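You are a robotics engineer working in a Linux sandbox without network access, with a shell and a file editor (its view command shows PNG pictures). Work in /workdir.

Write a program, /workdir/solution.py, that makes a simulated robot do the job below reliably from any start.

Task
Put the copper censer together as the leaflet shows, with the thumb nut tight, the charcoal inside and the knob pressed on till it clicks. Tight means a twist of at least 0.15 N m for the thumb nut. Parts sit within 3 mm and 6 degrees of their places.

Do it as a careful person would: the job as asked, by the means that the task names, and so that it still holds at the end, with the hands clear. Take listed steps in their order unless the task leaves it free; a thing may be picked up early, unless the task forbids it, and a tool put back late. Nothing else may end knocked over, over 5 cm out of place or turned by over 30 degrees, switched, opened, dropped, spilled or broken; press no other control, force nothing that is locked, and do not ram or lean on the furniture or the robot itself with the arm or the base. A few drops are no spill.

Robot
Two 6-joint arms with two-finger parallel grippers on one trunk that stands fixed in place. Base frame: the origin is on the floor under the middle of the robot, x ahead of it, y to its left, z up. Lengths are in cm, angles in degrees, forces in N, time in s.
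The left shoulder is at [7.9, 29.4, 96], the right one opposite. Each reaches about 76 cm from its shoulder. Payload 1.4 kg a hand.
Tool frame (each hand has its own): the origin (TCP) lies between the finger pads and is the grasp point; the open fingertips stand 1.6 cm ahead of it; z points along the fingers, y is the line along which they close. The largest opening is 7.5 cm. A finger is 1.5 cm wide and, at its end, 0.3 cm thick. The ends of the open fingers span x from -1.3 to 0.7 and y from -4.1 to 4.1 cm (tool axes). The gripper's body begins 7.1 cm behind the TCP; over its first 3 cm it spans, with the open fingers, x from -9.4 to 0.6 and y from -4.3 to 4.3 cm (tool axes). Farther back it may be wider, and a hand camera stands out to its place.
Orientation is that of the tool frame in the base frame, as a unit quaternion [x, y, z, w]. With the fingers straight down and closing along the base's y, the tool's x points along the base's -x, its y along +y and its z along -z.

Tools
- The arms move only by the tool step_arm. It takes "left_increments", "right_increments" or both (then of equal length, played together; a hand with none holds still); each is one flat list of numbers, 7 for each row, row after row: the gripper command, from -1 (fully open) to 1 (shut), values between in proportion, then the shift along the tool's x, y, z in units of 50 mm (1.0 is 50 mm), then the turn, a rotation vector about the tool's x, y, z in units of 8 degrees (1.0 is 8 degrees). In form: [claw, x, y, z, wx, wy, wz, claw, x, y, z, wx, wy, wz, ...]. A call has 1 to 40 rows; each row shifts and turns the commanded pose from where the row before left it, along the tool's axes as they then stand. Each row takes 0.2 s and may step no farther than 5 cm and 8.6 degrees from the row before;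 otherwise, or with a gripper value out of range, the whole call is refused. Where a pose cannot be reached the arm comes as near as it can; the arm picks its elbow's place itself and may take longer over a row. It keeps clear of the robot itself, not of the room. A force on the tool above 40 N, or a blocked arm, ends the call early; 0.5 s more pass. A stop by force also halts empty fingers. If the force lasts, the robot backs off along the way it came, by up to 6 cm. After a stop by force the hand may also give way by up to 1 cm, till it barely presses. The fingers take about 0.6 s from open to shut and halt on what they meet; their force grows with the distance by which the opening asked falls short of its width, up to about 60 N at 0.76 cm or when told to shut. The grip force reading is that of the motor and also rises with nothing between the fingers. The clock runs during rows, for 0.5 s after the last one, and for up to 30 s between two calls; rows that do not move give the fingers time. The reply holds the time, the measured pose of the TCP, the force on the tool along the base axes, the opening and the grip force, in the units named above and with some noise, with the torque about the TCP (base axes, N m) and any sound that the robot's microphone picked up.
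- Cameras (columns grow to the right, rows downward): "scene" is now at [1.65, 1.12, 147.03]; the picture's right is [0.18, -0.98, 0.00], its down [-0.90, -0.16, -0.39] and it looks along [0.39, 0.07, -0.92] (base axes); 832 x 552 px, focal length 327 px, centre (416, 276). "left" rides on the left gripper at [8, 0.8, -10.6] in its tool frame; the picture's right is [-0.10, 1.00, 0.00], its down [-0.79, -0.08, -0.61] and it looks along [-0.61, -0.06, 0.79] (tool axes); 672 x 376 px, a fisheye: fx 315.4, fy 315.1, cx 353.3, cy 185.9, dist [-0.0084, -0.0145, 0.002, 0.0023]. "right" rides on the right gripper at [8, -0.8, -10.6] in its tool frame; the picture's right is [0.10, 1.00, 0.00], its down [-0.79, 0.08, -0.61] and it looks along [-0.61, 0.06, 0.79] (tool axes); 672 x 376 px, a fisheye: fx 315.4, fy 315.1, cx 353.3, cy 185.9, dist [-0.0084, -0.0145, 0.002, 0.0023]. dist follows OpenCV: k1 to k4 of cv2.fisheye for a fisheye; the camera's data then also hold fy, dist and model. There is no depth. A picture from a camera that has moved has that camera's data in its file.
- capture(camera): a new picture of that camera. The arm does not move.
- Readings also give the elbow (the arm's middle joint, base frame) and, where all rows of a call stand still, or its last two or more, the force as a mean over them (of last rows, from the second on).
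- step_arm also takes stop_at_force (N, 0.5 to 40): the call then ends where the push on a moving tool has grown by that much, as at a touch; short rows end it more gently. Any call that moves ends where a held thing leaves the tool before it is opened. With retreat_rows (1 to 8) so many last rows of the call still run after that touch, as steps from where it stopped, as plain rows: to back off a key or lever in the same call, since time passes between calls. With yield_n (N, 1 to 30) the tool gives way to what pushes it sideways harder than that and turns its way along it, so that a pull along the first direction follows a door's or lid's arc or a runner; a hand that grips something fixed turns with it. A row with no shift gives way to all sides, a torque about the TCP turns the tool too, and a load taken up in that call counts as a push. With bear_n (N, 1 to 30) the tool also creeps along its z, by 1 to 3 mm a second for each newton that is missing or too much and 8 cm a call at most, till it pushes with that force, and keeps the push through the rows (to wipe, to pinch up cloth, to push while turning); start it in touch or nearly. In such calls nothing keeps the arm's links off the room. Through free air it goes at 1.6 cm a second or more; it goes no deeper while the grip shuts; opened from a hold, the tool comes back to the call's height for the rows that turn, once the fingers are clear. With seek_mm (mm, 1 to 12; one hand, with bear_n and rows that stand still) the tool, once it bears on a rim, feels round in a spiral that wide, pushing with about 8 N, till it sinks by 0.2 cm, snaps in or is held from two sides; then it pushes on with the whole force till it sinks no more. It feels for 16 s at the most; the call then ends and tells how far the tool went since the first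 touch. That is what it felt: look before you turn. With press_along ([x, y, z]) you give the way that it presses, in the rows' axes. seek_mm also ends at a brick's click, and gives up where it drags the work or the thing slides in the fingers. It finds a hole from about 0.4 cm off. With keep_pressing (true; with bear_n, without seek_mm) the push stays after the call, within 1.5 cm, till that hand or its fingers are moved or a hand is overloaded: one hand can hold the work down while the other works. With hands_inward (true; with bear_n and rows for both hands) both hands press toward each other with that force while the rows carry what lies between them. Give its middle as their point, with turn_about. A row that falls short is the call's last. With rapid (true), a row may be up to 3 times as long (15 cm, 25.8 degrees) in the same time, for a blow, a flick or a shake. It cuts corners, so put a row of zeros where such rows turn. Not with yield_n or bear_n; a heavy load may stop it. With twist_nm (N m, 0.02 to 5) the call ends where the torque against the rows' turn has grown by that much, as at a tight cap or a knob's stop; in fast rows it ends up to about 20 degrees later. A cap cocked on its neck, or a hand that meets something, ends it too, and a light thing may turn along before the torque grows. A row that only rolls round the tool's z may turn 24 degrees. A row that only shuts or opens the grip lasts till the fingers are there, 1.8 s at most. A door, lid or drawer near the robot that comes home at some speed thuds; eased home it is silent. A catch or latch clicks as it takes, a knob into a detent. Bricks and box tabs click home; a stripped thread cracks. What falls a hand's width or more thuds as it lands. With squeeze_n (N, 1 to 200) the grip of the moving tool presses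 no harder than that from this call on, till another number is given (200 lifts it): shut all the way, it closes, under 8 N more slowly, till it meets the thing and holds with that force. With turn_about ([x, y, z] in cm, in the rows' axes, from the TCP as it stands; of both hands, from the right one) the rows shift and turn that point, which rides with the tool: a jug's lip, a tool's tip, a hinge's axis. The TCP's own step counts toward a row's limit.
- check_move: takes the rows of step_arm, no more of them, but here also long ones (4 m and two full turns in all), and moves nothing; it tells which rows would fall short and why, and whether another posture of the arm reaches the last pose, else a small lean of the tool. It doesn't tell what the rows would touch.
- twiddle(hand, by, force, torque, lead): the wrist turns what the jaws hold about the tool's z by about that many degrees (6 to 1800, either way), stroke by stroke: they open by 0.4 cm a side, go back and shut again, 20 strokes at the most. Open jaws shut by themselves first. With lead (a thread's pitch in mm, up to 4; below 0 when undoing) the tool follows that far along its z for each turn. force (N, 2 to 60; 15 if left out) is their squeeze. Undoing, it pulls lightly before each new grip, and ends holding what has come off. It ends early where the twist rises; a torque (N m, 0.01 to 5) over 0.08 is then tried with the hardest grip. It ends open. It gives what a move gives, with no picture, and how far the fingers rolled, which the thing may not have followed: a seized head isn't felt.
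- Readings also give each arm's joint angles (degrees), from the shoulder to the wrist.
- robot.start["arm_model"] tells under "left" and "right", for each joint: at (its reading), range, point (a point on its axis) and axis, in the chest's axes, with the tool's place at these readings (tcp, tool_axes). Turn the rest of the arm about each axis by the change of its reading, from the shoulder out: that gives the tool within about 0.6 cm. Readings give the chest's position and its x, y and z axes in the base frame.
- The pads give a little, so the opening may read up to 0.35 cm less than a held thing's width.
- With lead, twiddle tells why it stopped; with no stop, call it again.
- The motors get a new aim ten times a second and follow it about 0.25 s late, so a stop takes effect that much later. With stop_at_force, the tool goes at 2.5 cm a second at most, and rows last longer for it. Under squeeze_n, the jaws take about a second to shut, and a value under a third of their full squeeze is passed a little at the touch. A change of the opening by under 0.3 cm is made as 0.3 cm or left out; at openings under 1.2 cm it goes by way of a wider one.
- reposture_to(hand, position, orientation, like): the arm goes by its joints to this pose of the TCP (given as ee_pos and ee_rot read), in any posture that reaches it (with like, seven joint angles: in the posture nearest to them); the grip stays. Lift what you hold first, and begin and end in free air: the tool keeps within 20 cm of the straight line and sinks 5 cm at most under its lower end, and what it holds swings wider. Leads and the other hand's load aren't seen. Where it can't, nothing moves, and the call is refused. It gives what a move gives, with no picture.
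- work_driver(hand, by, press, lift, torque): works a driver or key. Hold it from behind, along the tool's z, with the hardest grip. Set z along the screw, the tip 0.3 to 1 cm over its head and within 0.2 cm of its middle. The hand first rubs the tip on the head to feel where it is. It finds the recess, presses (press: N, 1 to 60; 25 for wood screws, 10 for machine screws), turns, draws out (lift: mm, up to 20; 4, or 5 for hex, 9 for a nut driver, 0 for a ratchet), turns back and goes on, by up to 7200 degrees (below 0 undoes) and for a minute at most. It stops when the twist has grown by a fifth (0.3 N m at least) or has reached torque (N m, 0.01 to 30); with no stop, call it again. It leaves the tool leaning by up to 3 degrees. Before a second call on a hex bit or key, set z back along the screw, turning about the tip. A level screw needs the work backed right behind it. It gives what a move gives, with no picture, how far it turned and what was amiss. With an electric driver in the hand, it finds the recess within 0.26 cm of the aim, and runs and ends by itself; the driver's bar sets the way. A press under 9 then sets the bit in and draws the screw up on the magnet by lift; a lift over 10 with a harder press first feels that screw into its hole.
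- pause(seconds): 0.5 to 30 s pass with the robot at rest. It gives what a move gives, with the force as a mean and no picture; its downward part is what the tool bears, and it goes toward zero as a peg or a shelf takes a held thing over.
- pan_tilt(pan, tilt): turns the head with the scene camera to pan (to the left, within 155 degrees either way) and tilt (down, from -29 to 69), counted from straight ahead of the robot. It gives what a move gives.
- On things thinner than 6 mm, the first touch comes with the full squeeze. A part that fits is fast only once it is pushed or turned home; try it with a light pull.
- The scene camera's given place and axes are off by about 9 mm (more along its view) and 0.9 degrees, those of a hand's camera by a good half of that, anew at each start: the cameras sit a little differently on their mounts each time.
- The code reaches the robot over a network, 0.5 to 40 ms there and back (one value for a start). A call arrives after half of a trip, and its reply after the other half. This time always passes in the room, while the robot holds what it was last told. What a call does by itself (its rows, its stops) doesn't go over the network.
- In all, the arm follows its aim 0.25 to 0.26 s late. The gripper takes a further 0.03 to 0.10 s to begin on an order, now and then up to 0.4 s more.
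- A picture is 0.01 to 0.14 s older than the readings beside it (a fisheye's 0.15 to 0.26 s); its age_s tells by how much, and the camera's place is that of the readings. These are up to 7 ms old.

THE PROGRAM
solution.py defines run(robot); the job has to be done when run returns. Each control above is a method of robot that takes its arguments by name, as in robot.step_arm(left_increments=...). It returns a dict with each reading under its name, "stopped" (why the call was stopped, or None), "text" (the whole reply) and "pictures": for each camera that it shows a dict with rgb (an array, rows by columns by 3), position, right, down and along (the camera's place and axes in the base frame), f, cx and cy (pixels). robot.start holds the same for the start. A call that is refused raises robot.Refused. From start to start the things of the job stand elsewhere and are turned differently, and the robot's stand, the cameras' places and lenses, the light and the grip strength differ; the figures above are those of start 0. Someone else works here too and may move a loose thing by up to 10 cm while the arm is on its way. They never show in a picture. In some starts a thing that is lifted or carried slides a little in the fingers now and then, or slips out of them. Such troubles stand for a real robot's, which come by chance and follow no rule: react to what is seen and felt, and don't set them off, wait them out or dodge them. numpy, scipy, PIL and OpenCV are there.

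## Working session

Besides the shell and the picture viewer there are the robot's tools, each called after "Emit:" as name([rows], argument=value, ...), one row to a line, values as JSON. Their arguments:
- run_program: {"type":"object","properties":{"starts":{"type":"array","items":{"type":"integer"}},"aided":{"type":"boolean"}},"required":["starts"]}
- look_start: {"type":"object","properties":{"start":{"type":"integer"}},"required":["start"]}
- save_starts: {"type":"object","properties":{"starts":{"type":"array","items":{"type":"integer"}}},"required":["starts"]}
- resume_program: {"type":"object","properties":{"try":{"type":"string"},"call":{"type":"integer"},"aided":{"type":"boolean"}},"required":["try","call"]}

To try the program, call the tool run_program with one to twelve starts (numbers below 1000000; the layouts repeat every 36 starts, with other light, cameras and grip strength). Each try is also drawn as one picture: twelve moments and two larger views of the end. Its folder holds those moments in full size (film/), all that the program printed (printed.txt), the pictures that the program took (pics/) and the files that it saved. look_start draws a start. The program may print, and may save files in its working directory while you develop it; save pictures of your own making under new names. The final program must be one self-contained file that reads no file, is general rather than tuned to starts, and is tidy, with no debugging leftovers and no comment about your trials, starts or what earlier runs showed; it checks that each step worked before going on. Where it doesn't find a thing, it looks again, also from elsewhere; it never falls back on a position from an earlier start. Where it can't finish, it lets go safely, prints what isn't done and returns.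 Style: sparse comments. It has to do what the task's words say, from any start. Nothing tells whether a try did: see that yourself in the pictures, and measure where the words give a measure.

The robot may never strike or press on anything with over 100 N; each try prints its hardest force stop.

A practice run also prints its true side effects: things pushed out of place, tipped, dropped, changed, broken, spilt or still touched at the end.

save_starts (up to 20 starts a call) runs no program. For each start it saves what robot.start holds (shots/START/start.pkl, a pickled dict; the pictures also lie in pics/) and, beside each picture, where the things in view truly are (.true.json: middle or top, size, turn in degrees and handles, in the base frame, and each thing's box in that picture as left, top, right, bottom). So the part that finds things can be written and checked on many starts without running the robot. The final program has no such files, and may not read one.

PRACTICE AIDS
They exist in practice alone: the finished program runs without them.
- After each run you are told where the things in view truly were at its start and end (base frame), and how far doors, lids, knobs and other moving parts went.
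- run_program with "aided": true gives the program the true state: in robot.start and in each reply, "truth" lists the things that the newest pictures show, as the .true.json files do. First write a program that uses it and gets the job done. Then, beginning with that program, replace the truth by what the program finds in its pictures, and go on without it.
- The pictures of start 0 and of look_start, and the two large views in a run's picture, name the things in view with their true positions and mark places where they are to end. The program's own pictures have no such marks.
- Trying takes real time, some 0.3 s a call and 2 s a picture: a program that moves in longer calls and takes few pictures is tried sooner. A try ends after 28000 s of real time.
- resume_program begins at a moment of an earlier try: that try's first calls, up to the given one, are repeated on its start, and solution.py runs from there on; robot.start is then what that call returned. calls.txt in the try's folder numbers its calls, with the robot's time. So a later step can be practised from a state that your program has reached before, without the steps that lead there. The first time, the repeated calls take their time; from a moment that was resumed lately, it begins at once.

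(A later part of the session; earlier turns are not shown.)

View /workdir/pics/m1.png

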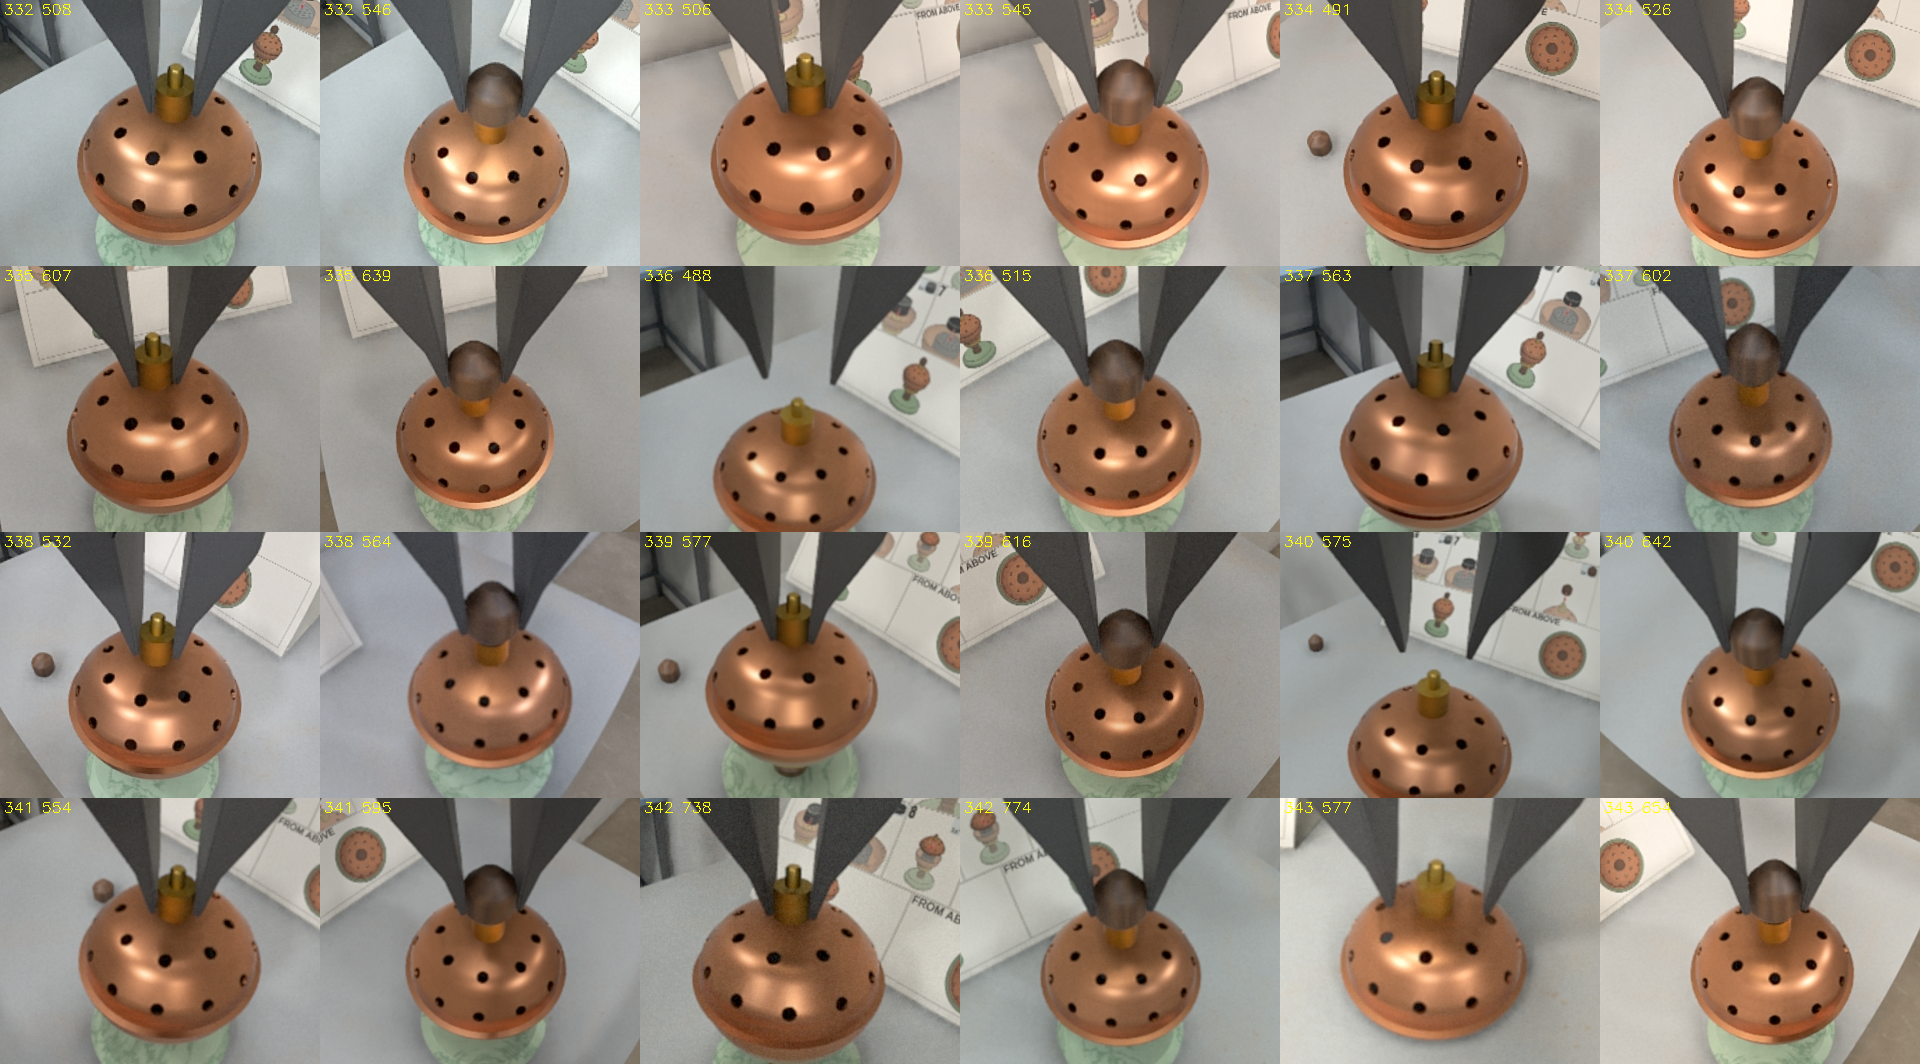

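View /workdir/runs/050_start340/film.png

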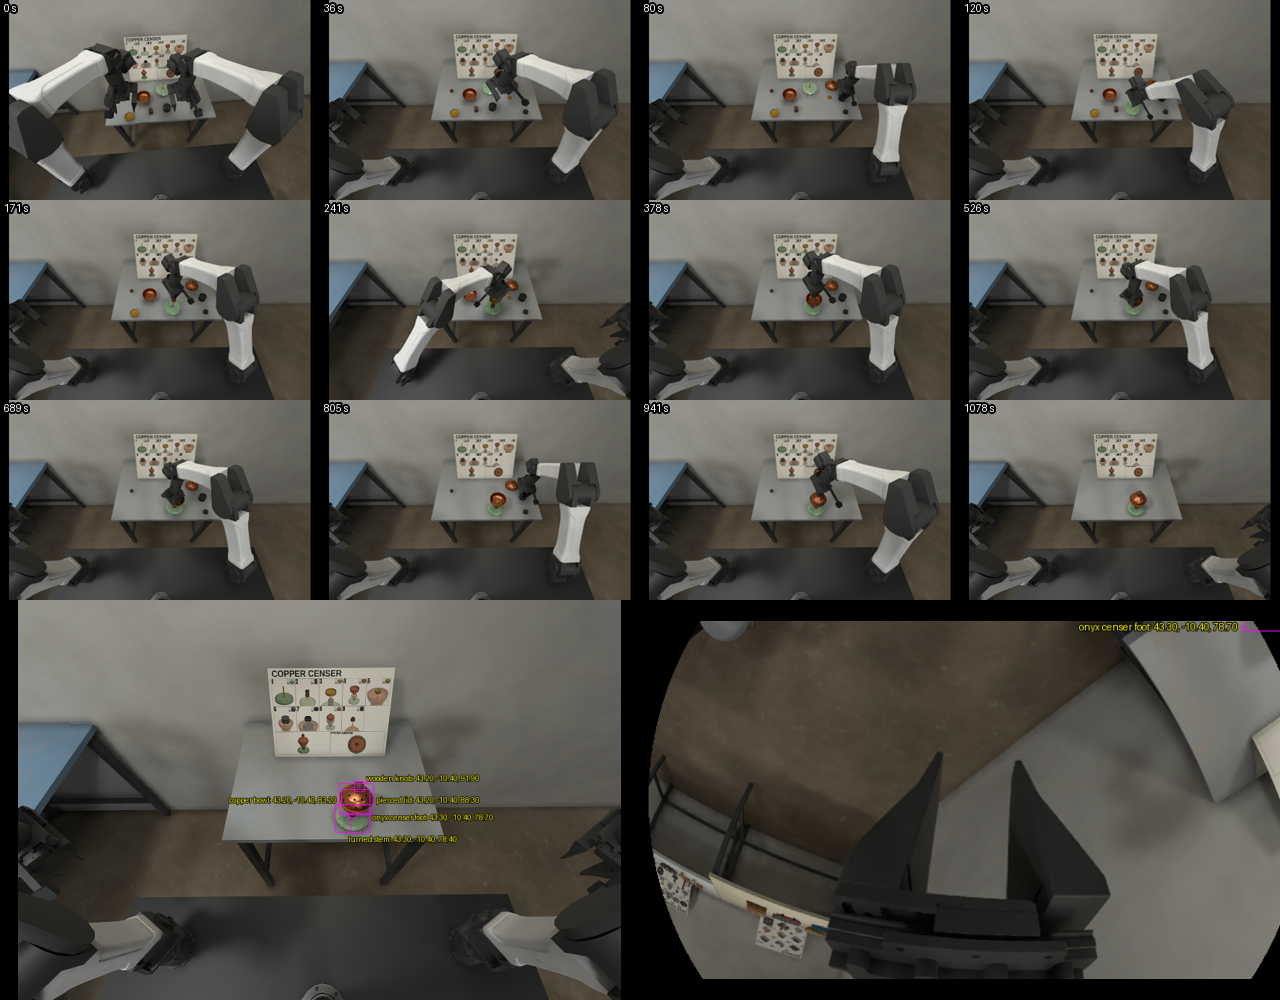

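```bash
cd /workdir; cat > dev/t59.py <<'E'
import sys,glob,cv2,numpy as np
rows=[]
for d,a,b in eval(sys.argv[1]):
    fs=sorted((f for f in glob.glob(f'/workdir/runs/{d}/pics/*.png') if 'scene' not in f),key=lambda f:int(f.split('/')[-1].split('_')[0]))
    tiles=[]
    for f in fs[a:b]:
        im=cv2.imread(f)[::-1,::-1][130:376,200:440]; im=(255*(im/255)**.6).astype(np.uint8).copy()
        cv2.putText(im,d[-3:]+' '+f.split('/')[-1][:3],(3,14),0,.5,(0,255,255),1); tiles.append(im)
    rows+=[np.hstack(tiles[i:i+8]) for i in range(0,len(tiles),8)]
cv2.imwrite('/workdir/pics/m1.png',np.vstack(rows))
E
python3 dev/t59.py "[('050_start334',-28,-12),('050_start340',-36,-20)]"
```

```text
(no output)
```

View /workdir/pics/m1.png

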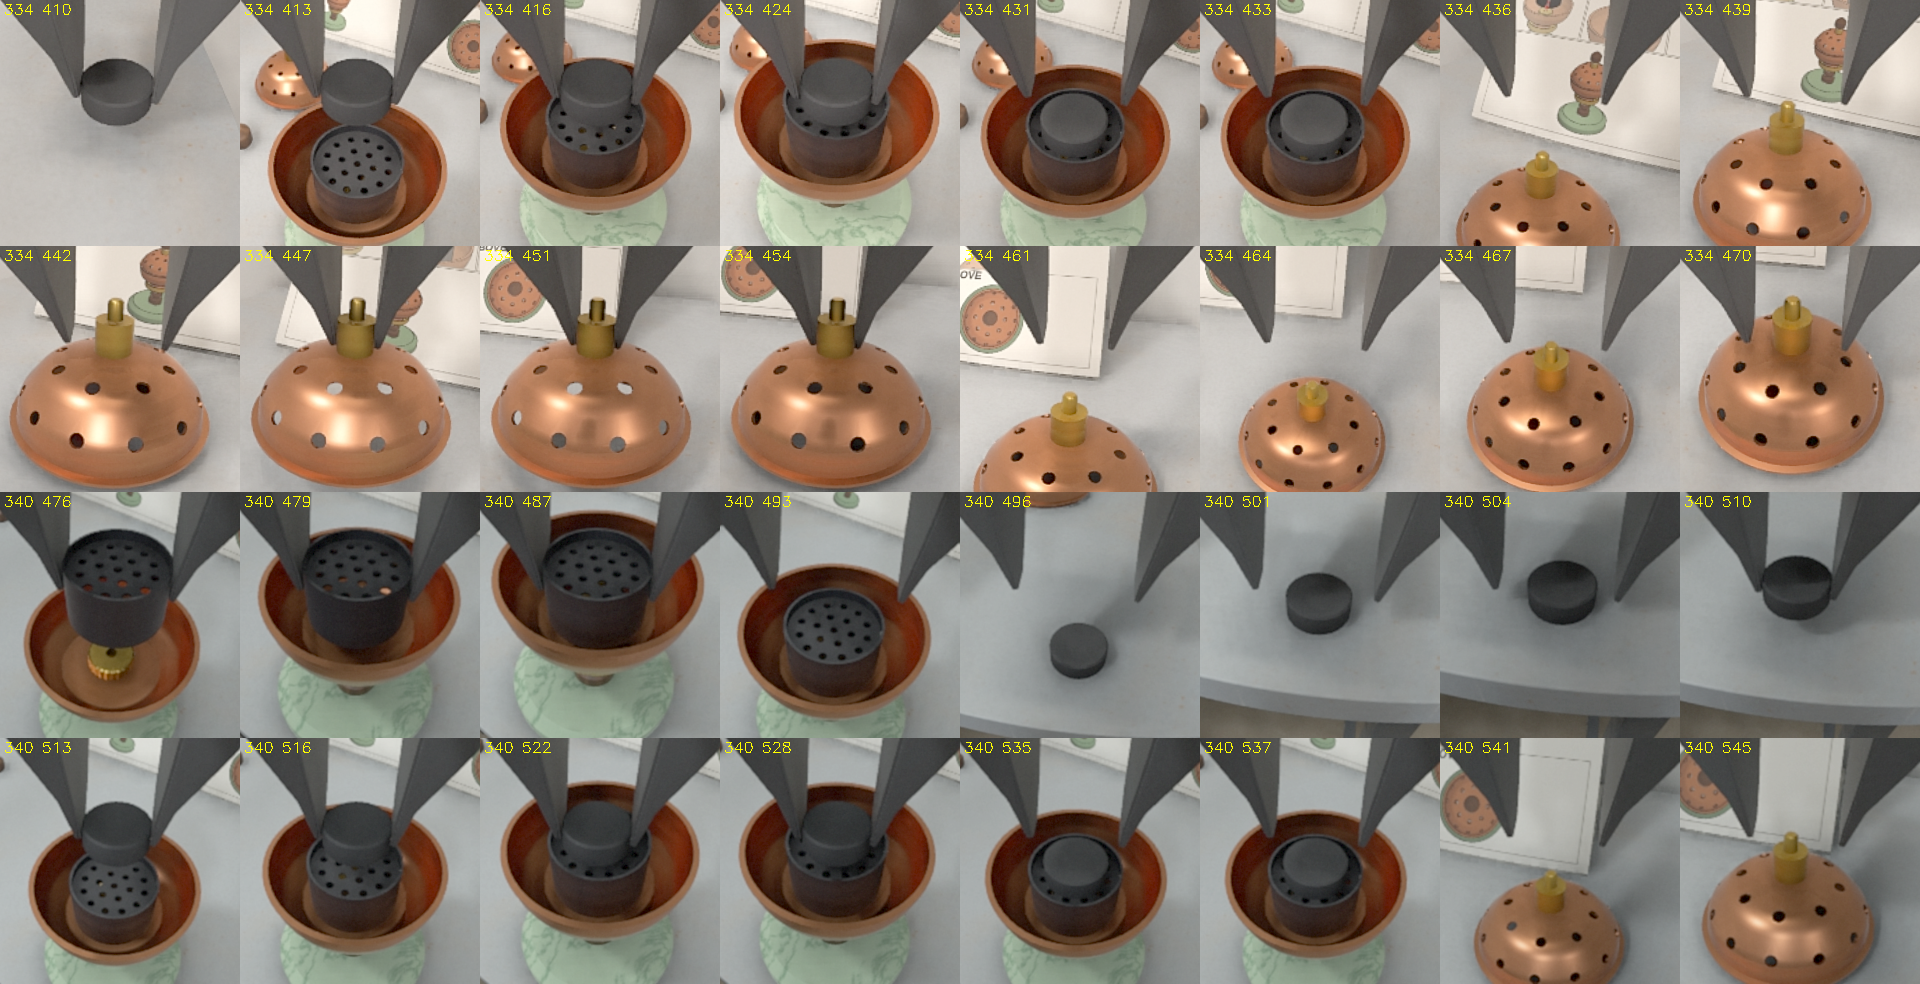

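```bash
cd /workdir; cmp solution.py final_v2.py && sed -n 1,420p solution.py
```

```text
"""Put the copper censer together: foot, stem, ash dish, bowl, thumb nut, fire pan, charcoal, lid, knob.

Every part is a solid of revolution. The scene camera finds the parts; the hands' cameras then fit their outlines,
which also gives each hand's true pose and the seat of a part in the fingers. Each step is checked by sight, touch
or sound; after any trouble the table is surveyed anew and the step is taken up again.

Lengths are in cm and forces in N; angles are in degrees, except in rotation vectors.
"""
from collections import namedtuple

import numpy as np
import cv2
from scipy.spatial.transform import Rotation

TABLE, FULL_OPEN = 74.0, 7.5
UP = np.array([0.0, 0.0, 1.0])

# The joints that move, the play that friction leaves in each, and how far each gives under a load.
MOVING = [0, 1, 3, 4, 5, 6]
PLAY = np.array([0.45, 0.038, 0.037, 0.95, 0.85, 0.85])
GIVE = np.array([0, 0.009, 0.005, 0.02, 0.03, 0.03])


def turn(v):
    return cv2.Rodrigues(np.asarray(v, float))[0]


def turn_of(R):
    return Rotation.from_matrix(R).as_rotvec()


def unit(v):
    return v / np.linalg.norm(v, axis=-1, keepdims=True)


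def eased(rows):
    """Shares of a move, one for each row, slow at both ends."""
    n = int(1.4 * rows) + 1
    u = np.arange(1, n + 1) / n
    return 0.25 * u + 0.75 * u * u * (3 - 2 * u)


def attitude(yaw, lean, bank=0.0):
    """Fingers down, then leaning by `lean` degrees toward the heading `yaw`."""
    R = Rotation.from_euler('ZXY', [yaw, bank, -lean], degrees=True).as_matrix()
    return R @ np.diag([-1.0, 1.0, -1.0])


def tipping(yaw, tilt):
    """The turn that tips a thing as a hand leans."""
    return attitude(yaw, tilt) @ attitude(yaw, 0).T


class Trouble(Exception):
    pass


# A fit that breaks down on a poor picture is treated like any other trouble.
SETBACKS = (Trouble, ValueError, cv2.error)


class Arm:
    """One arm. Poses are true ones, as far as its camera tells; moves make up for the play in each joint."""

    def __init__(self, link, name):
        self.link, self.name = link, name
        model = link.state['arm_model'][name]
        chest = np.array(link.state['chest position'], float)
        self.zero = np.array(model['at'])[MOVING]
        self.limits = np.array(model['range'])[MOVING]
        self.points = np.array(model['point'])[MOVING] + chest
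        self.axes = unit(np.array(model['axis'])[MOVING])
        self.tcp = np.array(model['tcp']) + chest
        self.tool = Rotation.from_matrix(np.array(model['tool_axes']).T).as_matrix()
        self.base = self.points[0, :2]
        self.side = 1 if self.base[1] > 0 else -1
        self.claw = -1.0
        self.shift, self.twist = np.zeros(3), np.zeros(3)
        self.sag, self.stiffness, self.weight = np.zeros(6), np.ones(6), 0.0
        self.doubt = np.diag(np.r_[[0.5] * 3, [0.05] * 3] ** 2)
        self.load = self.hold = self.hold_seen = self.route = self.mount = self.grey = self.view = None
        self.read()
        self.aim, self.seen_from = self.q.copy(), self.p

    def chain(self, q):
        """The tool's pose as the motors tell it, with each joint's axis and a point on that."""
        R, t, axes, points = np.eye(3), np.zeros(3), [], []
        for a, p, d in zip(self.axes, self.points, np.radians(q - self.zero)):
            axes.append(R @ a)
            points.append(R @ p + t)
            Q = turn(a * d)
            t, R = t + R @ (p - Q @ p), R @ Q
        return R @ self.tcp + t, R @ self.tool, np.array(axes), np.array(points)

    def jacobian(self, q):
        p, R, axes, points = self.chain(q)
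        return p + self.shift, turn(self.twist @ axes[3:]) @ R, np.vstack([np.cross(axes, p - points).T, axes.T])

    def fk(self, q):
        p, R, axes, _ = self.chain(q)
        return p + self.shift, turn(self.twist @ axes[3:]) @ R

    def ik(self, p, R, q=None, spare=0.0):
        """Joint angles for a pose, or None where it is out of reach."""
        q = np.array([-self.side * self.heading(p), 25, 90, 55, 90, 0] if q is None else q, float)
        weight = np.array([1, 1, 1, 20, 20, 20.0])
        low, high = self.limits[:, 0] + 2 + spare, self.limits[:, 1] - 2 - spare
        low[1:3] = -21 + spare, 24 + 6 * spare
        for _ in range(25):
            p0, R0, J = self.jacobian(q)
            e, J = np.r_[p - p0, turn_of(R @ R0.T)] * weight, J * weight[:, None]
            if np.abs(e).max() < 2e-3:
                return q
            d = np.degrees(np.linalg.solve(J.T @ J + 0.05 * np.eye(6), J.T @ e))
            q = np.clip(q + d * min(1, 25 / np.abs(d).max()), low, high)
        return None

    def reaches(self, p, R, rise):
        q = self.ik(p, R, spare=2)
        return q is not None and self.ik(p + UP * rise, R, q, spare=1) is not None

    def heading(self, p):
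        return np.degrees(np.arctan2(p[1] - self.base[1], p[0] - self.base[0]))

    def read(self):
        """Take the readings; the TCP's and the elbow's places refine the rounded joint angles."""
        s, n = self.link.state, self.name
        q = np.array(s[n + '_joint angles'])[MOVING]
        p, R, axes, points = self.chain(q)
        elbow = np.zeros((3, 6))
        elbow[:, :2] = np.cross(axes[:2], points[2] - points[:2]).T
        read = Rotation.from_quat(s[n + '_ee_rot']).as_matrix()
        A = np.vstack([np.cross(axes, p - points).T / 0.01, axes.T / 7e-4, elbow / 0.015, np.eye(6) / 5e-4])
        b = np.r_[(s[n + '_ee_pos'] - p) / 0.01, turn_of(read @ R.T) / 7e-4,
                  (s[n + '_elbow'] - points[2]) / 0.015, np.zeros(6)]
        self.q = q + np.degrees(np.linalg.lstsq(A, b, rcond=None)[0])
        self.p, self.R = self.fk(self.q)
        self.width = s[n + '_gripper_width']

    def correct(self, shift, twist):
        self.shift = self.shift + shift
        self.twist = self.twist + np.linalg.solve(self.chain(self.q)[2][3:].T, twist)
        self.p, self.R = self.fk(self.q)

    def spot(self, point):
        """Where a point that is given in tool axes stands."""
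        return self.p + self.R @ point

    def held(self):
        return self.hold.moved(self.R, self.p)

    def play(self, aims, **options):
        """Send a list of joint aims as rows."""
        for i in range(0, len(aims), 40):
            rows, (p0, R0) = [], self.chain(self.aim)[:2]
            for q in aims[i:i + 40]:
                p, R = self.chain(q)[:2]
                rows += [self.claw, *(R0.T @ (p - p0) / 5), *(np.degrees(turn_of(R0.T @ R)) / 8)]
                p0, R0 = p, R
            options[self.name + '_increments'] = [float(v) for v in rows]
            reply = self.link.call('step_arm', **options)
            stopped, short = reply['stopped'], any('out of reach' in key for key in reply)
            self.aim = self.q.copy() if stopped else self.q + self.sag if short else q
            self.check_load('left the tool' in (stopped or ''))
            if stopped or short:
                raise Trouble(stopped or f'the {self.name} arm fell short of its aim')

    def check_load(self, lost=False):
        if self.load and (lost or self.width < 0.5 * GRIPS[self.load.name].width):
            self.load.at[:2] = self.held().at[:2]
            name, self.load, self.hold = self.load.name, None, None
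            self.bear(0)
            raise Trouble(f'the {NAMES[name]} slipped out of the fingers')

    def bear(self, weight):
        self.sag = self.sag + GIVE * self.jacobian(self.q)[2][2] * (weight - self.weight)
        self.weight = weight

    def usual_play(self, q):
        """Each joint's play; at the shoulder and the elbow it grows with the load that they bear."""
        p, _, _, points = self.chain(q)
        play = PLAY.copy()
        play[1:3] *= np.maximum(np.linalg.norm((p - points[1:3])[:, :2], axis=1), 18) * (1 + self.weight / 30)
        return play

    def follow(self, path, free=True, force=0.0):
        """Run through a joint path, leading each joint by its play in the way that it goes; press down with `force`."""
        start, begun, path = self.q.copy(), self.p, np.array(path)
        idle = np.abs(path - start).max(0) < 0.15
        lead = self.aim - start - self.sag + GIVE * self.jacobian(start)[2][2] * force
        anchor, aims = start.copy(), []
        for q in path:
            going, play = np.abs(q - anchor) > 0.06, self.usual_play(q) * self.stiffness
            wanted = np.where(going, np.sign(q - anchor) * play, np.clip(lead, -play, play))
            lead = lead + np.clip(wanted * ~idle - lead, -2.5, 2.5)
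            anchor = np.where(going, q, anchor)
            aims.append(np.where(idle, start, q) + self.sag + lead - GIVE * self.jacobian(q)[2][2] * force)
        self.play(self.in_steps(aims + aims[-1:]))
        if free:
            late = path[-1] - (path[-4] if len(path) > 3 else start)
            driven = ~idle & (np.abs(late) > 0.15) & (np.sign(late) == np.sign(lead))
            off = self.aim - self.q - self.sag
            slid = idle & (np.abs(self.q - start) > 0.3)
            miss = np.where(driven, path[-1] - self.q, off - np.clip(off, -1.3 * play, 1.3 * play) * ~slid)
            share = np.where(driven, np.clip(np.linalg.norm(self.p - begun) / 15, 0.2, 0.7), 0.7)
            self.sag = self.sag + (0.7 + share) / 2 * miss
            self.stiffness = np.clip(self.stiffness * (1 + np.sign(lead) * (0.7 - share) / 2 * miss / play), 0.6, 1.5)

    def in_steps(self, aims):
        out, last = [], self.aim
        for q in aims:
            (p0, R0), (p1, R1) = self.fk(last), self.fk(q)
            n = int(max(np.linalg.norm(p1 - p0) / 4.5, np.degrees(np.linalg.norm(turn_of(R0.T @ R1))) / 8)) + 1
            out += [last + (q - last) * (k + 1) / n for k in range(n)]
            last = q
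        return out

    def line(self, p, R, step, q=None):
        """Joint path along a straight line, eased at both ends; None where part of it is out of reach."""
        q = self.q if q is None else q
        p0, R0 = self.fk(q)
        w = turn_of(R @ R0.T)
        path = []
        for u in eased(max(np.linalg.norm(p - p0) / step, np.degrees(np.linalg.norm(w)) / (2.0 + step))):
            q = self.ik(p0 + u * (p - p0), turn(u * w) @ R0, q)
            if q is None:
                return None
            path.append(q)
        return path

    def sweep(self, goal, step=3.0, q=None):
        """Joint path straight in the joints."""
        q = self.q if q is None else q
        rows = max(np.linalg.norm(self.fk(goal)[0] - self.fk(q)[0]) / step, np.abs(goal - q).max() / (2.0 + step))
        return [q + u * (goal - q) for u in eased(rows)]

    def way(self, p, R, step, q=None):
        """A straight line where the arm can follow one, else a sweep; None where the pose is out of reach."""
        goal = self.ik(p, R)
        return self.line(p, R, step, q) or (None if goal is None else self.sweep(goal, step, q))

    def orbit(self, centre, roll, p, R, rise=0.0, step=8):
        """Joint path that turns the pose (p, R) about an upright axis till the hand's roll is about `roll`."""
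        path, q, angle = [], self.q, self.roll() - roll
        off, askew = self.p - p, turn_of(self.R @ R.T)
        for u in eased(abs(angle) / step):
            Q, fade = turn(np.radians(angle) * u * UP), max(1 - 2 * u, 0)
            q = self.ik(centre + Q @ (p + fade * off - centre) + UP * rise * u, Q @ turn(fade * askew) @ R, q)
            if q is None:
                break
            path.append(q)
        if not path:
            raise Trouble(f'the {self.name} arm has no room to turn')
        return path

    def roll(self):
        """The last joint's angle, clockwise as the hand looks."""
        return self.q[5] * np.sign(self.axes[5] @ self.tool[:, 2])

    def yaw(self):
        return np.degrees(np.arctan2(-self.R[0, 1], self.R[1, 1]))

    def go(self, p, R, step=1.5, free=True):
        path = self.way(p, R, step)
        if path is None:
            raise Trouble(f'the {self.name} arm cannot reach {np.round(p, 1)}')
        self.follow(path, free)

    def turns_to(self, point, goal):
        """The turns of the shoulder and the wrist alone that bring a point of the tool (tool axes) to `goal`."""
        q = self.q.copy()
        for _ in range(4):
            p, R, J = self.jacobian(q)
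            J = J[:3] + np.cross(J[3:].T, R @ point).T
            q[[1, 3, 4]] += np.degrees(np.linalg.solve(J[:, [1, 3, 4]], goal - p - R @ point))
        return q - self.q

    def nudge(self, point, goal, within=0.05, tries=6):
        """Set the wrist so that the shoulder alone will lower a point to `goal`. A run-up makes joints stop truly."""
        for _ in range(tries):
            need = self.turns_to(point, goal) * [0, 0, 0, 1, 1, 0]
            need *= np.abs(need) > np.degrees(within / 24)
            if not need.any():
                return
            back = np.where(np.abs(need) < 1.5, need - 2.0 * (need != 0), 0)
            rows = int(np.abs(need - back).max() / 0.7) + 1
            self.follow([self.q + back * u for u in (0.5, 1, 1) if back.any()]
                        + [self.q + back + (need - back) * min(k / rows, 1) for k in range(1, rows + 2)])

    def dip(self, point, z, force=4.0, free=False):
        """Take a point to the level z by the shoulder alone, on an arc that the other joints' play cannot spoil."""
        way = np.sign(self.spot(point)[2] - z)
        for first in (True, False, False, False, False):
            lever = -self.jacobian(self.q)[2][2, 1]
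            left = way * np.degrees((self.spot(point)[2] - z) / lever)
            beyond = way * (self.aim - self.q - self.sag)[1] - self.usual_play(self.q)[1] * self.stiffness[1]
            spare = force * lever * GIVE[1] - beyond
            if left < 0.2 or spare < 0.15:
                break
            if first:
                rows = int(left / 0.45) + 2
                self.follow([self.q + way * left * (k + 1) / rows * np.eye(6)[1] for k in range(rows)], free)
            else:
                self.play([self.aim + way * min(left + 0.2, spare, 0.7) * np.eye(6)[1]] * 2)

    def place(self, point, goal, within, level):
        """Bring a point to `goal` in free air, to `within` sideways and to `level` in height."""
        for _ in range(6):
            miss = self.spot(point) - goal
            if abs(miss[2]) > level:
                self.nudge(point, goal, 2 * within, 1)
                self.dip(point, goal[2], free=True)
            elif np.linalg.norm(miss[:2]) > within:
                self.nudge(point, goal + UP * miss[2], 0.7 * within, 2)

    def stir(self, small, large, turns=2):
        """Lead the wrist round a spiral from `small` to `large` degrees, and back to where it began."""
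        u = np.arange(1, 6 * turns + 1) / (6 * turns)
        angle = 2 * np.pi * (turns * u + large)
        aims = np.tile(self.aim, (len(u) + 2, 1))
        aims[:-2, 3:5] += (small + (large - small) * u[:, None]) * np.c_[np.cos(angle), np.sin(angle)]
        self.play(list(aims))

    def push(self, way, rows=2):
        """Move the aim by `way`, whatever the arm does: it gives way, so this sets how hard it presses."""
        step = np.degrees(np.linalg.solve(self.jacobian(self.q)[2], np.r_[way, 0, 0, 0]))
        self.play([self.aim + step * (k + 1) / rows for k in range(rows)])

    def press(self, point, force):
        """Push straight down with a point of the tool: each joint's aim leads by what its share of the force needs."""
        _, R, J = self.jacobian(self.q)
        lever = -(J[:3] + np.cross(J[3:].T, R @ point).T)[2]
        load = GIVE * lever * force
        goal = self.q + self.sag + load + np.clip(load, -self.usual_play(self.q), self.usual_play(self.q))
        self.play([self.aim + u * (goal - self.aim) for u in eased(max(np.abs(goal - self.aim).max(), 2))])

    def rest(self):
        """Wait till the arm has stopped creeping."""
        for _ in range(4):
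            before = self.p
            self.link.call('pause', seconds=0.5)
            self.check_load()
            if np.linalg.norm(self.p - before) < 0.06:
                break

    def grip(self, width, squeeze=200, rows=2):
        self.claw = float(np.clip(1 - 2 * width / FULL_OPEN, -1, 1))
        self.play([self.aim] * rows, squeeze_n=squeeze)


class Link:
    """The robot, with its newest readings."""

    def __init__(self, robot):
        self.robot, self.state, self.arms, self.heard = robot, robot.start, [], ''
        self.arms = [Arm(self, 'left'), Arm(self, 'right')]

    def call(self, control, **arguments):
        try:
            reply = getattr(self.robot, control)(**arguments)
        except self.robot.Refused as refusal:
            raise Trouble(f'{control} was refused: {refusal}') from refusal
        self.heard += str(reply.get('heard', ''))
        if 'left_ee_pos' in reply:
            self.state = reply
            for arm in self.arms:
                arm.read()
        return reply


class Camera:
    """A picture with the place of the camera that took it."""

    def __init__(self, shot):
        self.rgb = np.asarray(shot['rgb'], np.float32)
        self.size = np.array(self.rgb.shape[1::-1])
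        self.at = np.array(shot['position'], float)
        self.R = Rotation.from_matrix(np.array([shot['right'], shot['down'], shot['along']]).T).as_matrix()
        self.f = np.array([shot['f'], shot.get('fy', shot['f'])])
        self.centre = np.array([shot['cx'], shot['cy']])
        self.dist = np.array(shot['dist']) if shot.get('model') == 'fisheye' else None

    def bend(self, angle):
        return angle * (1 + sum(k * angle ** (2 * i + 2) for i, k in enumerate(self.dist)))

    def project(self, points):
        c = (points - self.at) @ self.R
        if self.dist is None:
            return c[..., :2] / np.maximum(c[..., 2:], 1e-3) * self.f + self.centre
        r = np.maximum(np.hypot(c[..., :1], c[..., 1:2]), 1e-9)
        return c[..., :2] / r * self.bend(np.minimum(np.arctan2(r, c[..., 2:]), 1.5)) * self.f + self.centre

    def rays(self, pixels):
        m = (pixels - self.centre) / self.f
        if self.dist is None:
            return unit(np.concatenate([m, np.ones_like(m[..., :1])], -1)) @ self.R.T
        r = np.maximum(np.linalg.norm(m, axis=-1, keepdims=True), 1e-9)
        angle = r.copy()
        for _ in range(6):
            angle += r - self.bend(angle)
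        return np.concatenate([m / r * np.sin(angle), np.cos(angle)], -1) @ self.R.T

    def sees(self, pixels, margin=3):
        inside = np.all((pixels >= margin) & (pixels < self.size - margin), -1)
        if self.dist is not None:
            inside &= np.linalg.norm((pixels - self.centre) / self.f, axis=-1) < 1.03
        return inside


def sample(image, pixels):
    pixels = pixels.astype(np.float32)
    return cv2.remap(image, pixels[..., 0], pixels[..., 1], cv2.INTER_LINEAR, borderMode=cv2.BORDER_REPLICATE)


class Shape:
    """A solid of revolution. Each piece is a material with its profile (r, z), run with the solid on the left."""

    def __init__(self, *pieces, creases=(), solid=True, mark=None):
        a, b, stuff, joined = [], [], [], []
        for material, profile in pieces:
```

Emit:
run_program(starts=[344,345,346,347,348,349,350,351,352,353,354,355])

```text
start 344: the program ran to its end; ended at 983 s after 530 calls; force stops 0; side effects: none; picture: runs/051_start344/film.png
truly, at the start (base frame, cm): onyx censer foot middle [53.2, 22.7, 78.7], turned 111.0 degrees; turned stem middle [45.2, -9.0, 76.0], turned 131.0 degrees; brass ash dish middle [39.7, 25.6, 74.6], turned -76.0 degrees; copper bowl middle [49.4, 3.5, 76.5], turned -131.0 degrees; iron fire pan middle [37.5, -25.5, 75.6], turned -109.0 degrees; charcoal disc middle [41.5, -15.9, 74.6], turned 166.0 degrees; pierced lid middle [52.2, -20.2, 77.2], turned -95.0 degrees; thumb nut middle [50.4, -29.4, 74.7], turned -29.0 degrees; wooden knob middle [41.2, 18.7, 75.2], turned -173.0 degrees; leaflet middle [72.1, -7.4, 87.3], turned -89.0 degrees
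truly, at the end (base frame, cm): onyx censer foot middle [40.8, -1.8, 78.7], turned -169.0 degrees; copper bowl middle [40.9, -1.8, 83.2], turned -32.0 degrees; iron fire pan middle [40.8, -1.8, 84.1], turned -75.0 degrees; charcoal disc middle [40.7, -1.7, 85.8], turned -176.0 degrees; pierced lid middle [41.0, -1.7, 88.3], turned -75.0 degrees; wooden knob middle [41.0, -1.7, 91.9], turned 163.0 degrees
Looking again: the lid is not where it was.
Looking again: the charcoal slipped out of the fingers.
The censer is put together.

start 345: the program ran to its end; ended at 957 s after 506 calls; force stops 0; side effects: none; picture: runs/051_start345/film.png
truly, at the start (base frame, cm): onyx censer foot middle [48.0, -12.1, 78.7], turned -137.0 degrees; turned stem middle [42.6, 15.9, 76.0], turned 96.0 degrees; brass ash dish middle [37.9, 4.5, 74.6], turned 64.0 degrees; copper bowl middle [51.5, 4.1, 76.5], turned -97.0 degrees; iron fire pan middle [39.3, -29.8, 75.6], turned -168.0 degrees; charcoal disc middle [47.6, -44.5, 74.6], turned -174.0 degrees; pierced lid middle [56.4, -28.1, 77.2], turned -89.0 degrees; thumb nut middle [48.0, -26.7, 74.7], turned 25.0 degrees; wooden knob middle [58.4, 14.4, 75.2], turned 101.0 degrees; leaflet middle [74.0, -12.1, 87.3], turned -89.0 degrees
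truly, at the end (base frame, cm): onyx censer foot middle [42.7, -8.2, 78.7], turned -27.0 degrees; turned stem middle [42.7, -8.1, 78.4], turned 177.0 degrees; brass ash dish middle [42.6, -8.2, 81.0], turned 154.0 degrees; copper bowl middle [42.7, -8.1, 83.2], turned -12.0 degrees; pierced lid middle [42.7, -8.0, 88.3], turned -60.0 degrees; wooden knob middle [42.7, -8.0, 91.9], turned 62.0 degrees
Looking again: the foot is not where it was.
The censer is put together.

start 346: the program ran to its end; ended at 1018 s after 532 calls; force stops 0; side effects: none; picture: runs/051_start346/film.png
truly, at the start (base frame, cm): onyx censer foot middle [47.4, -9.1, 78.7], turned -96.0 degrees; turned stem middle [33.3, 18.6, 76.0], turned -122.0 degrees; brass ash dish middle [44.6, 17.2, 74.6], turned -146.0 degrees; copper bowl middle [33.1, -16.6, 76.5], turned -178.0 degrees; iron fire pan middle [31.9, -28.9, 75.6], turned -73.0 degrees; charcoal disc middle [47.5, -36.9, 74.6], turned 13.0 degrees; pierced lid middle [47.5, -26.1, 77.2], turned 130.0 degrees; thumb nut middle [30.4, -39.4, 74.7], turned -81.0 degrees; wooden knob middle [44.5, 1.2, 75.2], turned 176.0 degrees; leaflet middle [66.9, -6.4, 87.3], turned -89.0 degrees
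truly, at the end (base frame, cm): onyx censer foot middle [45.4, -8.4, 78.7], turned 12.0 degrees; turned stem middle [45.5, -8.4, 78.4], turned -48.0 degrees; brass ash dish middle [45.4, -8.4, 81.0], turned -67.0 degrees; copper bowl middle [45.4, -8.4, 83.2], turned -69.0 degrees; pierced lid middle [45.4, -8.4, 88.3], turned 149.0 degrees; wooden knob middle [45.4, -8.4, 91.9], turned -162.0 degrees
Looking again: the stem is not where it was.
The censer is put together.

start 347: the program ran to its end; ended at 873 s after 469 calls; force stops 0; side effects: none; picture: runs/051_start347/film.png
truly, at the start (base frame, cm): onyx censer foot middle [47.9, 3.9, 78.7], turned 67.0 degrees; turned stem middle [37.2, 35.0, 76.0], turned -50.0 degrees; brass ash dish middle [44.3, 23.8, 74.6], turned 73.0 degrees; copper bowl middle [56.9, 23.9, 76.5], turned 171.0 degrees; iron fire pan middle [42.9, -24.0, 75.6], turned -103.0 degrees; charcoal disc middle [53.6, -22.2, 74.6], turned 130.0 degrees; pierced lid middle [49.3, -12.4, 77.2], turned -87.0 degrees; thumb nut middle [54.6, 15.1, 74.7], turned -96.0 degrees; wooden knob middle [53.4, 34.3, 75.2], turned -144.0 degrees
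truly, at the end (base frame, cm): onyx censer foot middle [40.2, 3.6, 78.7], turned -168.0 degrees; copper bowl middle [40.2, 3.7, 83.2], turned -98.0 degrees; iron fire pan middle [40.3, 3.7, 84.1], turned -65.0 degrees; charcoal disc middle [40.3, 3.8, 85.8], turned -156.0 degrees; pierced lid middle [40.3, 3.7, 88.3], turned -65.0 degrees; wooden knob middle [40.3, 3.7, 91.9], turned 175.0 degrees
The censer is put together.

start 348: the program ran to its end; ended at 1102 s after 578 calls; force stops 0; side effects: none; picture: runs/051_start348/film.png
truly, at the start (base frame, cm): onyx censer foot middle [46.5, 0.6, 78.7], turned 80.0 degrees; turned stem middle [53.3, -13.6, 76.0], turned 19.0 degrees; brass ash dish middle [50.9, 25.3, 74.6], turned 166.0 degrees; copper bowl middle [57.0, 13.8, 76.5], turned -87.0 degrees; iron fire pan middle [44.1, -25.4, 75.6], turned -71.0 degrees; charcoal disc middle [67.7, -34.3, 74.6], turned 24.0 degrees; pierced lid middle [59.4, -23.0, 77.2], turned -88.0 degrees; thumb nut middle [60.3, 0.3, 74.7], turned 141.0 degrees; wooden knob middle [43.9, 19.4, 75.2], turned -133.0 degrees
truly, at the end (base frame, cm): onyx censer foot middle [45.7, 6.0, 78.7], turned -149.0 degrees; turned stem middle [45.7, 6.1, 78.4], turned 168.0 degrees; copper bowl middle [45.7, 6.0, 83.2], turned 21.0 degrees; iron fire pan middle [45.7, 6.1, 84.1], turned -36.0 degrees; charcoal disc middle [45.7, 6.1, 85.8], turned 79.0 degrees; pierced lid middle [45.7, 6.1, 88.3], turned -54.0 degrees; wooden knob middle [45.7, 6.1, 91.9], turned -148.0 degrees
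The censer is put together.

start 349: the program ran to its end; ended at 1020 s after 552 calls; force stops 0; side effects: none; picture: runs/051_start349/film.png
truly, at the start (base frame, cm): onyx censer foot middle [46.6, 6.5, 78.7], turned -90.0 degrees; turned stem middle [29.2, 28.7, 76.0], turned -21.0 degrees; brass ash dish middle [29.0, 14.0, 74.6], turned 51.0 degrees; copper bowl middle [47.4, 32.5, 76.5], turned 93.0 degrees; iron fire pan middle [32.6, -15.4, 75.6], turned -129.0 degrees; charcoal disc middle [47.2, -10.6, 74.6], turned 15.0 degrees; pierced lid middle [44.5, 19.5, 77.2], turned -97.0 degrees; thumb nut middle [37.5, 9.3, 74.7], turned 0.0 degrees; wooden knob middle [31.7, 22.5, 75.2], turned 130.0 degrees; leaflet middle [63.4, 3.0, 87.3], turned -90.0 degrees
truly, at the end (base frame, cm): onyx censer foot middle [34.0, -3.3, 78.7], turned 88.0 degrees; copper bowl middle [34.0, -3.3, 83.2], turned -126.0 degrees; iron fire pan middle [33.9, -3.4, 84.1], turned -130.0 degrees; charcoal disc middle [34.0, -3.2, 85.8], turned 32.0 degrees; pierced lid middle [34.0, -3.3, 88.3], turned -132.0 degrees; wooden knob middle [34.0, -3.3, 91.9], turned 96.0 degrees
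The censer is put together.

start 350: the program ran to its end; ended at 1276 s after 752 calls; force stops 0; side effects: none; picture: runs/051_start350/film.png
truly, at the start (base frame, cm): onyx censer foot middle [49.7, -4.4, 78.7], turned -4.0 degrees; turned stem middle [41.3, -15.5, 76.0], turned 49.0 degrees; brass ash dish middle [45.6, 17.8, 74.6], turned 20.0 degrees; copper bowl middle [59.2, 10.2, 76.5], turned -77.0 degrees; iron fire pan middle [50.1, -27.0, 75.6], turned -142.0 degrees; charcoal disc middle [40.6, -24.1, 74.6], turned -65.0 degrees; pierced lid middle [61.2, -26.9, 77.2], turned -94.0 degrees; thumb nut middle [62.8, -13.5, 74.7], turned -72.0 degrees; wooden knob middle [39.9, 0.9, 75.2], turned 81.0 degrees
truly, at the end (base frame, cm): onyx censer foot middle [46.0, -9.0, 78.7], turned -136.0 degrees; turned stem middle [46.0, -9.0, 78.4], turned -75.0 degrees; brass ash dish middle [46.0, -9.0, 81.0], turned -135.0 degrees; copper bowl middle [46.0, -9.0, 83.2], turned 128.0 degrees; iron fire pan middle [46.0, -8.9, 84.1], turned -117.0 degrees; charcoal disc middle [45.9, -9.1, 85.8], turned -48.0 degrees; pierced lid middle [46.0, -8.9, 88.3], turned -69.0 degrees; thumb nut middle [46.0, -9.0, 83.2], turned 129.0 degrees; wooden knob middle [46.0, -8.9, 91.9], turned 67.0 degrees
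Looking again: the bowl does not go on.
The censer is put together.

start 351: the program ran to its end; ended at 954 s after 519 calls; force stops 0; side effects: none; picture: runs/051_start351/film.png
truly, at the start (base frame, cm): onyx censer foot middle [54.0, 9.6, 78.7], turned 67.0 degrees; turned stem middle [57.4, 27.8, 76.0], turned -129.0 degrees; brass ash dish middle [54.4, 45.9, 74.6], turned -10.0 degrees; copper bowl middle [35.4, 26.9, 76.5], turned 50.0 degrees; iron fire pan middle [37.3, 3.6, 75.6], turned 130.0 degrees; charcoal disc middle [45.4, -4.3, 74.6], turned 66.0 degrees; pierced lid middle [55.9, -5.1, 77.2], turned 99.0 degrees; thumb nut middle [35.8, 11.7, 74.7], turned 34.0 degrees; wooden knob middle [48.5, 22.9, 75.2], turned 96.0 degrees; leaflet middle [73.3, 21.1, 87.3], turned -90.0 degrees
truly, at the end (base frame, cm): onyx censer foot middle [45.0, 36.4, 78.7], turned -129.0 degrees; turned stem middle [45.0, 36.4, 78.4], turned 14.0 degrees; brass ash dish middle [45.0, 36.5, 81.0], turned 113.0 degrees; copper bowl middle [45.0, 36.5, 83.2], turned -163.0 degrees; iron fire pan middle [45.0, 36.4, 84.1], turned -177.0 degrees; charcoal disc middle [45.0, 36.4, 85.8], turned 89.0 degrees; pierced lid middle [45.0, 36.3, 88.3], turned 154.0 degrees; wooden knob middle [45.0, 36.3, 91.9], turned 115.0 degrees
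The censer is put together.

start 352: the program ran to its end; ended at 1050 s after 580 calls; force stops 0; side effects: none; picture: runs/051_start352/film.png
truly, at the start (base frame, cm): onyx censer foot middle [45.5, 3.0, 78.7], turned -117.0 degrees; turned stem middle [48.8, 30.7, 76.0], turned -23.0 degrees; brass ash dish middle [47.4, 22.5, 74.6], turned -171.0 degrees; copper bowl middle [58.8, 23.7, 76.5], turned -112.0 degrees; iron fire pan middle [62.2, 1.7, 75.6], turned 126.0 degrees; charcoal disc middle [54.8, -9.6, 74.6], turned 105.0 degrees; pierced lid middle [48.1, -20.8, 77.2], turned -179.0 degrees; thumb nut middle [48.1, 16.2, 74.7], turned -87.0 degrees; wooden knob middle [61.8, 8.7, 75.2], turned -139.0 degrees
truly, at the end (base frame, cm): onyx censer foot middle [43.0, 4.0, 78.7], turned 98.0 degrees; turned stem middle [43.0, 4.0, 78.4], turned 157.0 degrees; copper bowl middle [43.0, 4.0, 83.2], turned 81.0 degrees; iron fire pan middle [43.1, 4.0, 84.1], turned 128.0 degrees; charcoal disc middle [43.0, 4.1, 85.8], turned 123.0 degrees; pierced lid middle [43.1, 4.1, 88.3], turned -150.0 degrees; wooden knob middle [43.1, 4.1, 91.9], turned -152.0 degrees
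Looking again: the bowl is not where it was.
The censer is put together.

start 353: the program ran to its end; ended at 982 s after 520 calls; force stops 0; side effects: none; picture: runs/051_start353/film.png
truly, at the start (base frame, cm): onyx censer foot middle [46.9, -4.2, 78.7], turned -161.0 degrees; turned stem middle [69.4, 20.5, 76.0], turned -108.0 degrees; brass ash dish middle [41.6, 23.7, 74.6], turned -125.0 degrees; copper bowl middle [56.5, 16.2, 76.5], turned 11.0 degrees; iron fire pan middle [59.0, -10.5, 75.6], turned -15.0 degrees; charcoal disc middle [51.5, -15.6, 74.6], turned -42.0 degrees; pierced lid middle [51.2, -26.2, 77.2], turned -175.0 degrees; thumb nut middle [40.0, -26.5, 74.7], turned 46.0 degrees; wooden knob middle [41.0, 11.0, 75.2], turned -64.0 degrees
truly, at the end (base frame, cm): onyx censer foot middle [43.9, -4.1, 78.7], turned -34.0 degrees; turned stem middle [43.9, -4.1, 78.4], turned -4.0 degrees; brass ash dish middle [43.9, -4.1, 81.0], turned -37.0 degrees; copper bowl middle [43.8, -4.1, 83.2], turned 109.0 degrees; iron fire pan middle [43.9, -4.1, 84.1], turned 2.0 degrees; pierced lid middle [43.8, -4.0, 88.3], turned -145.0 degrees; thumb nut middle [43.9, -4.1, 83.2], turned 161.0 degrees; wooden knob middle [43.8, -4.0, 91.9], turned -78.0 degrees
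Looking again: the ash dish is not where it was.
The censer is put together.

start 354: the program ran to its end; ended at 1067 s after 564 calls; force stops 0; side effects: none; picture: runs/051_start354/film.png
truly, at the start (base frame, cm): onyx censer foot middle [56.1, -13.2, 78.7], turned 95.0 degrees; turned stem middle [39.7, 0.9, 76.0], turned 135.0 degrees; brass ash dish middle [36.8, 15.8, 74.6], turned -95.0 degrees; copper bowl middle [55.3, 4.8, 76.5], turned 97.0 degrees; iron fire pan middle [36.2, -34.5, 75.6], turned -29.0 degrees; charcoal disc middle [42.6, -16.0, 74.6], turned 89.0 degrees; pierced lid middle [55.5, -28.4, 77.2], turned 67.0 degrees; thumb nut middle [32.9, -5.9, 74.7], turned -180.0 degrees; wooden knob middle [46.3, -2.1, 75.2], turned -139.0 degrees; leaflet middle [73.3, -12.8, 87.3], turned -90.0 degrees
truly, at the end (base frame, cm): onyx censer foot middle [38.6, 4.6, 78.7], turned -115.0 degrees; copper bowl middle [38.6, 4.7, 83.2], turned -155.0 degrees; iron fire pan middle [38.6, 4.7, 84.1], turned 27.0 degrees; charcoal disc middle [38.7, 4.7, 85.8], turned 115.0 degrees; pierced lid middle [38.6, 4.7, 88.3], turned 111.0 degrees; wooden knob middle [38.6, 4.7, 91.9], turned -176.0 degrees
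The censer is put together.

start 355: the program ran to its end; ended at 1168 s after 663 calls; force stops 0; side effects: none; picture: runs/051_start355/film.png
truly, at the start (base frame, cm): onyx censer foot middle [50.6, 2.7, 78.7], turned -86.0 degrees; turned stem middle [54.1, 31.7, 76.0], turned 73.0 degrees; brass ash dish middle [48.8, 24.4, 74.6], turned 32.0 degrees; copper bowl middle [63.3, 17.4, 76.5], turned 111.0 degrees; iron fire pan middle [46.0, -18.1, 75.6], turned 52.0 degrees; charcoal disc middle [54.9, -18.8, 74.6], turned -138.0 degrees; pierced lid middle [66.6, -9.3, 77.2], turned -88.0 degrees; thumb nut middle [48.5, -6.8, 74.7], turned -98.0 degrees; wooden knob middle [65.5, 5.8, 75.2], turned 5.0 degrees
truly, at the end (base frame, cm): onyx censer foot middle [51.6, 14.6, 78.7], turned 45.0 degrees; turned stem middle [51.6, 14.6, 78.4], turned 172.0 degrees; copper bowl middle [51.6, 14.6, 83.2], turned -143.0 degrees; iron fire pan middle [51.6, 14.6, 84.1], turned 89.0 degrees; charcoal disc middle [51.7, 14.6, 85.8], turned -95.0 degrees; pierced lid middle [51.6, 14.6, 88.3], turned -61.0 degrees; wooden knob middle [51.6, 14.6, 91.9], turned -18.0 degrees
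The censer is put together.
```

```bash
cd /workdir; python3 dev/t59.py "[('051_start345',-26,-10),('051_start346',-26,-10),('051_start353',-26,-10)]"; cp pics/m1.png pics/m2.png; python3 dev/t59.py "[('051_start350',34,82)]"
```

```text
(no output)
```

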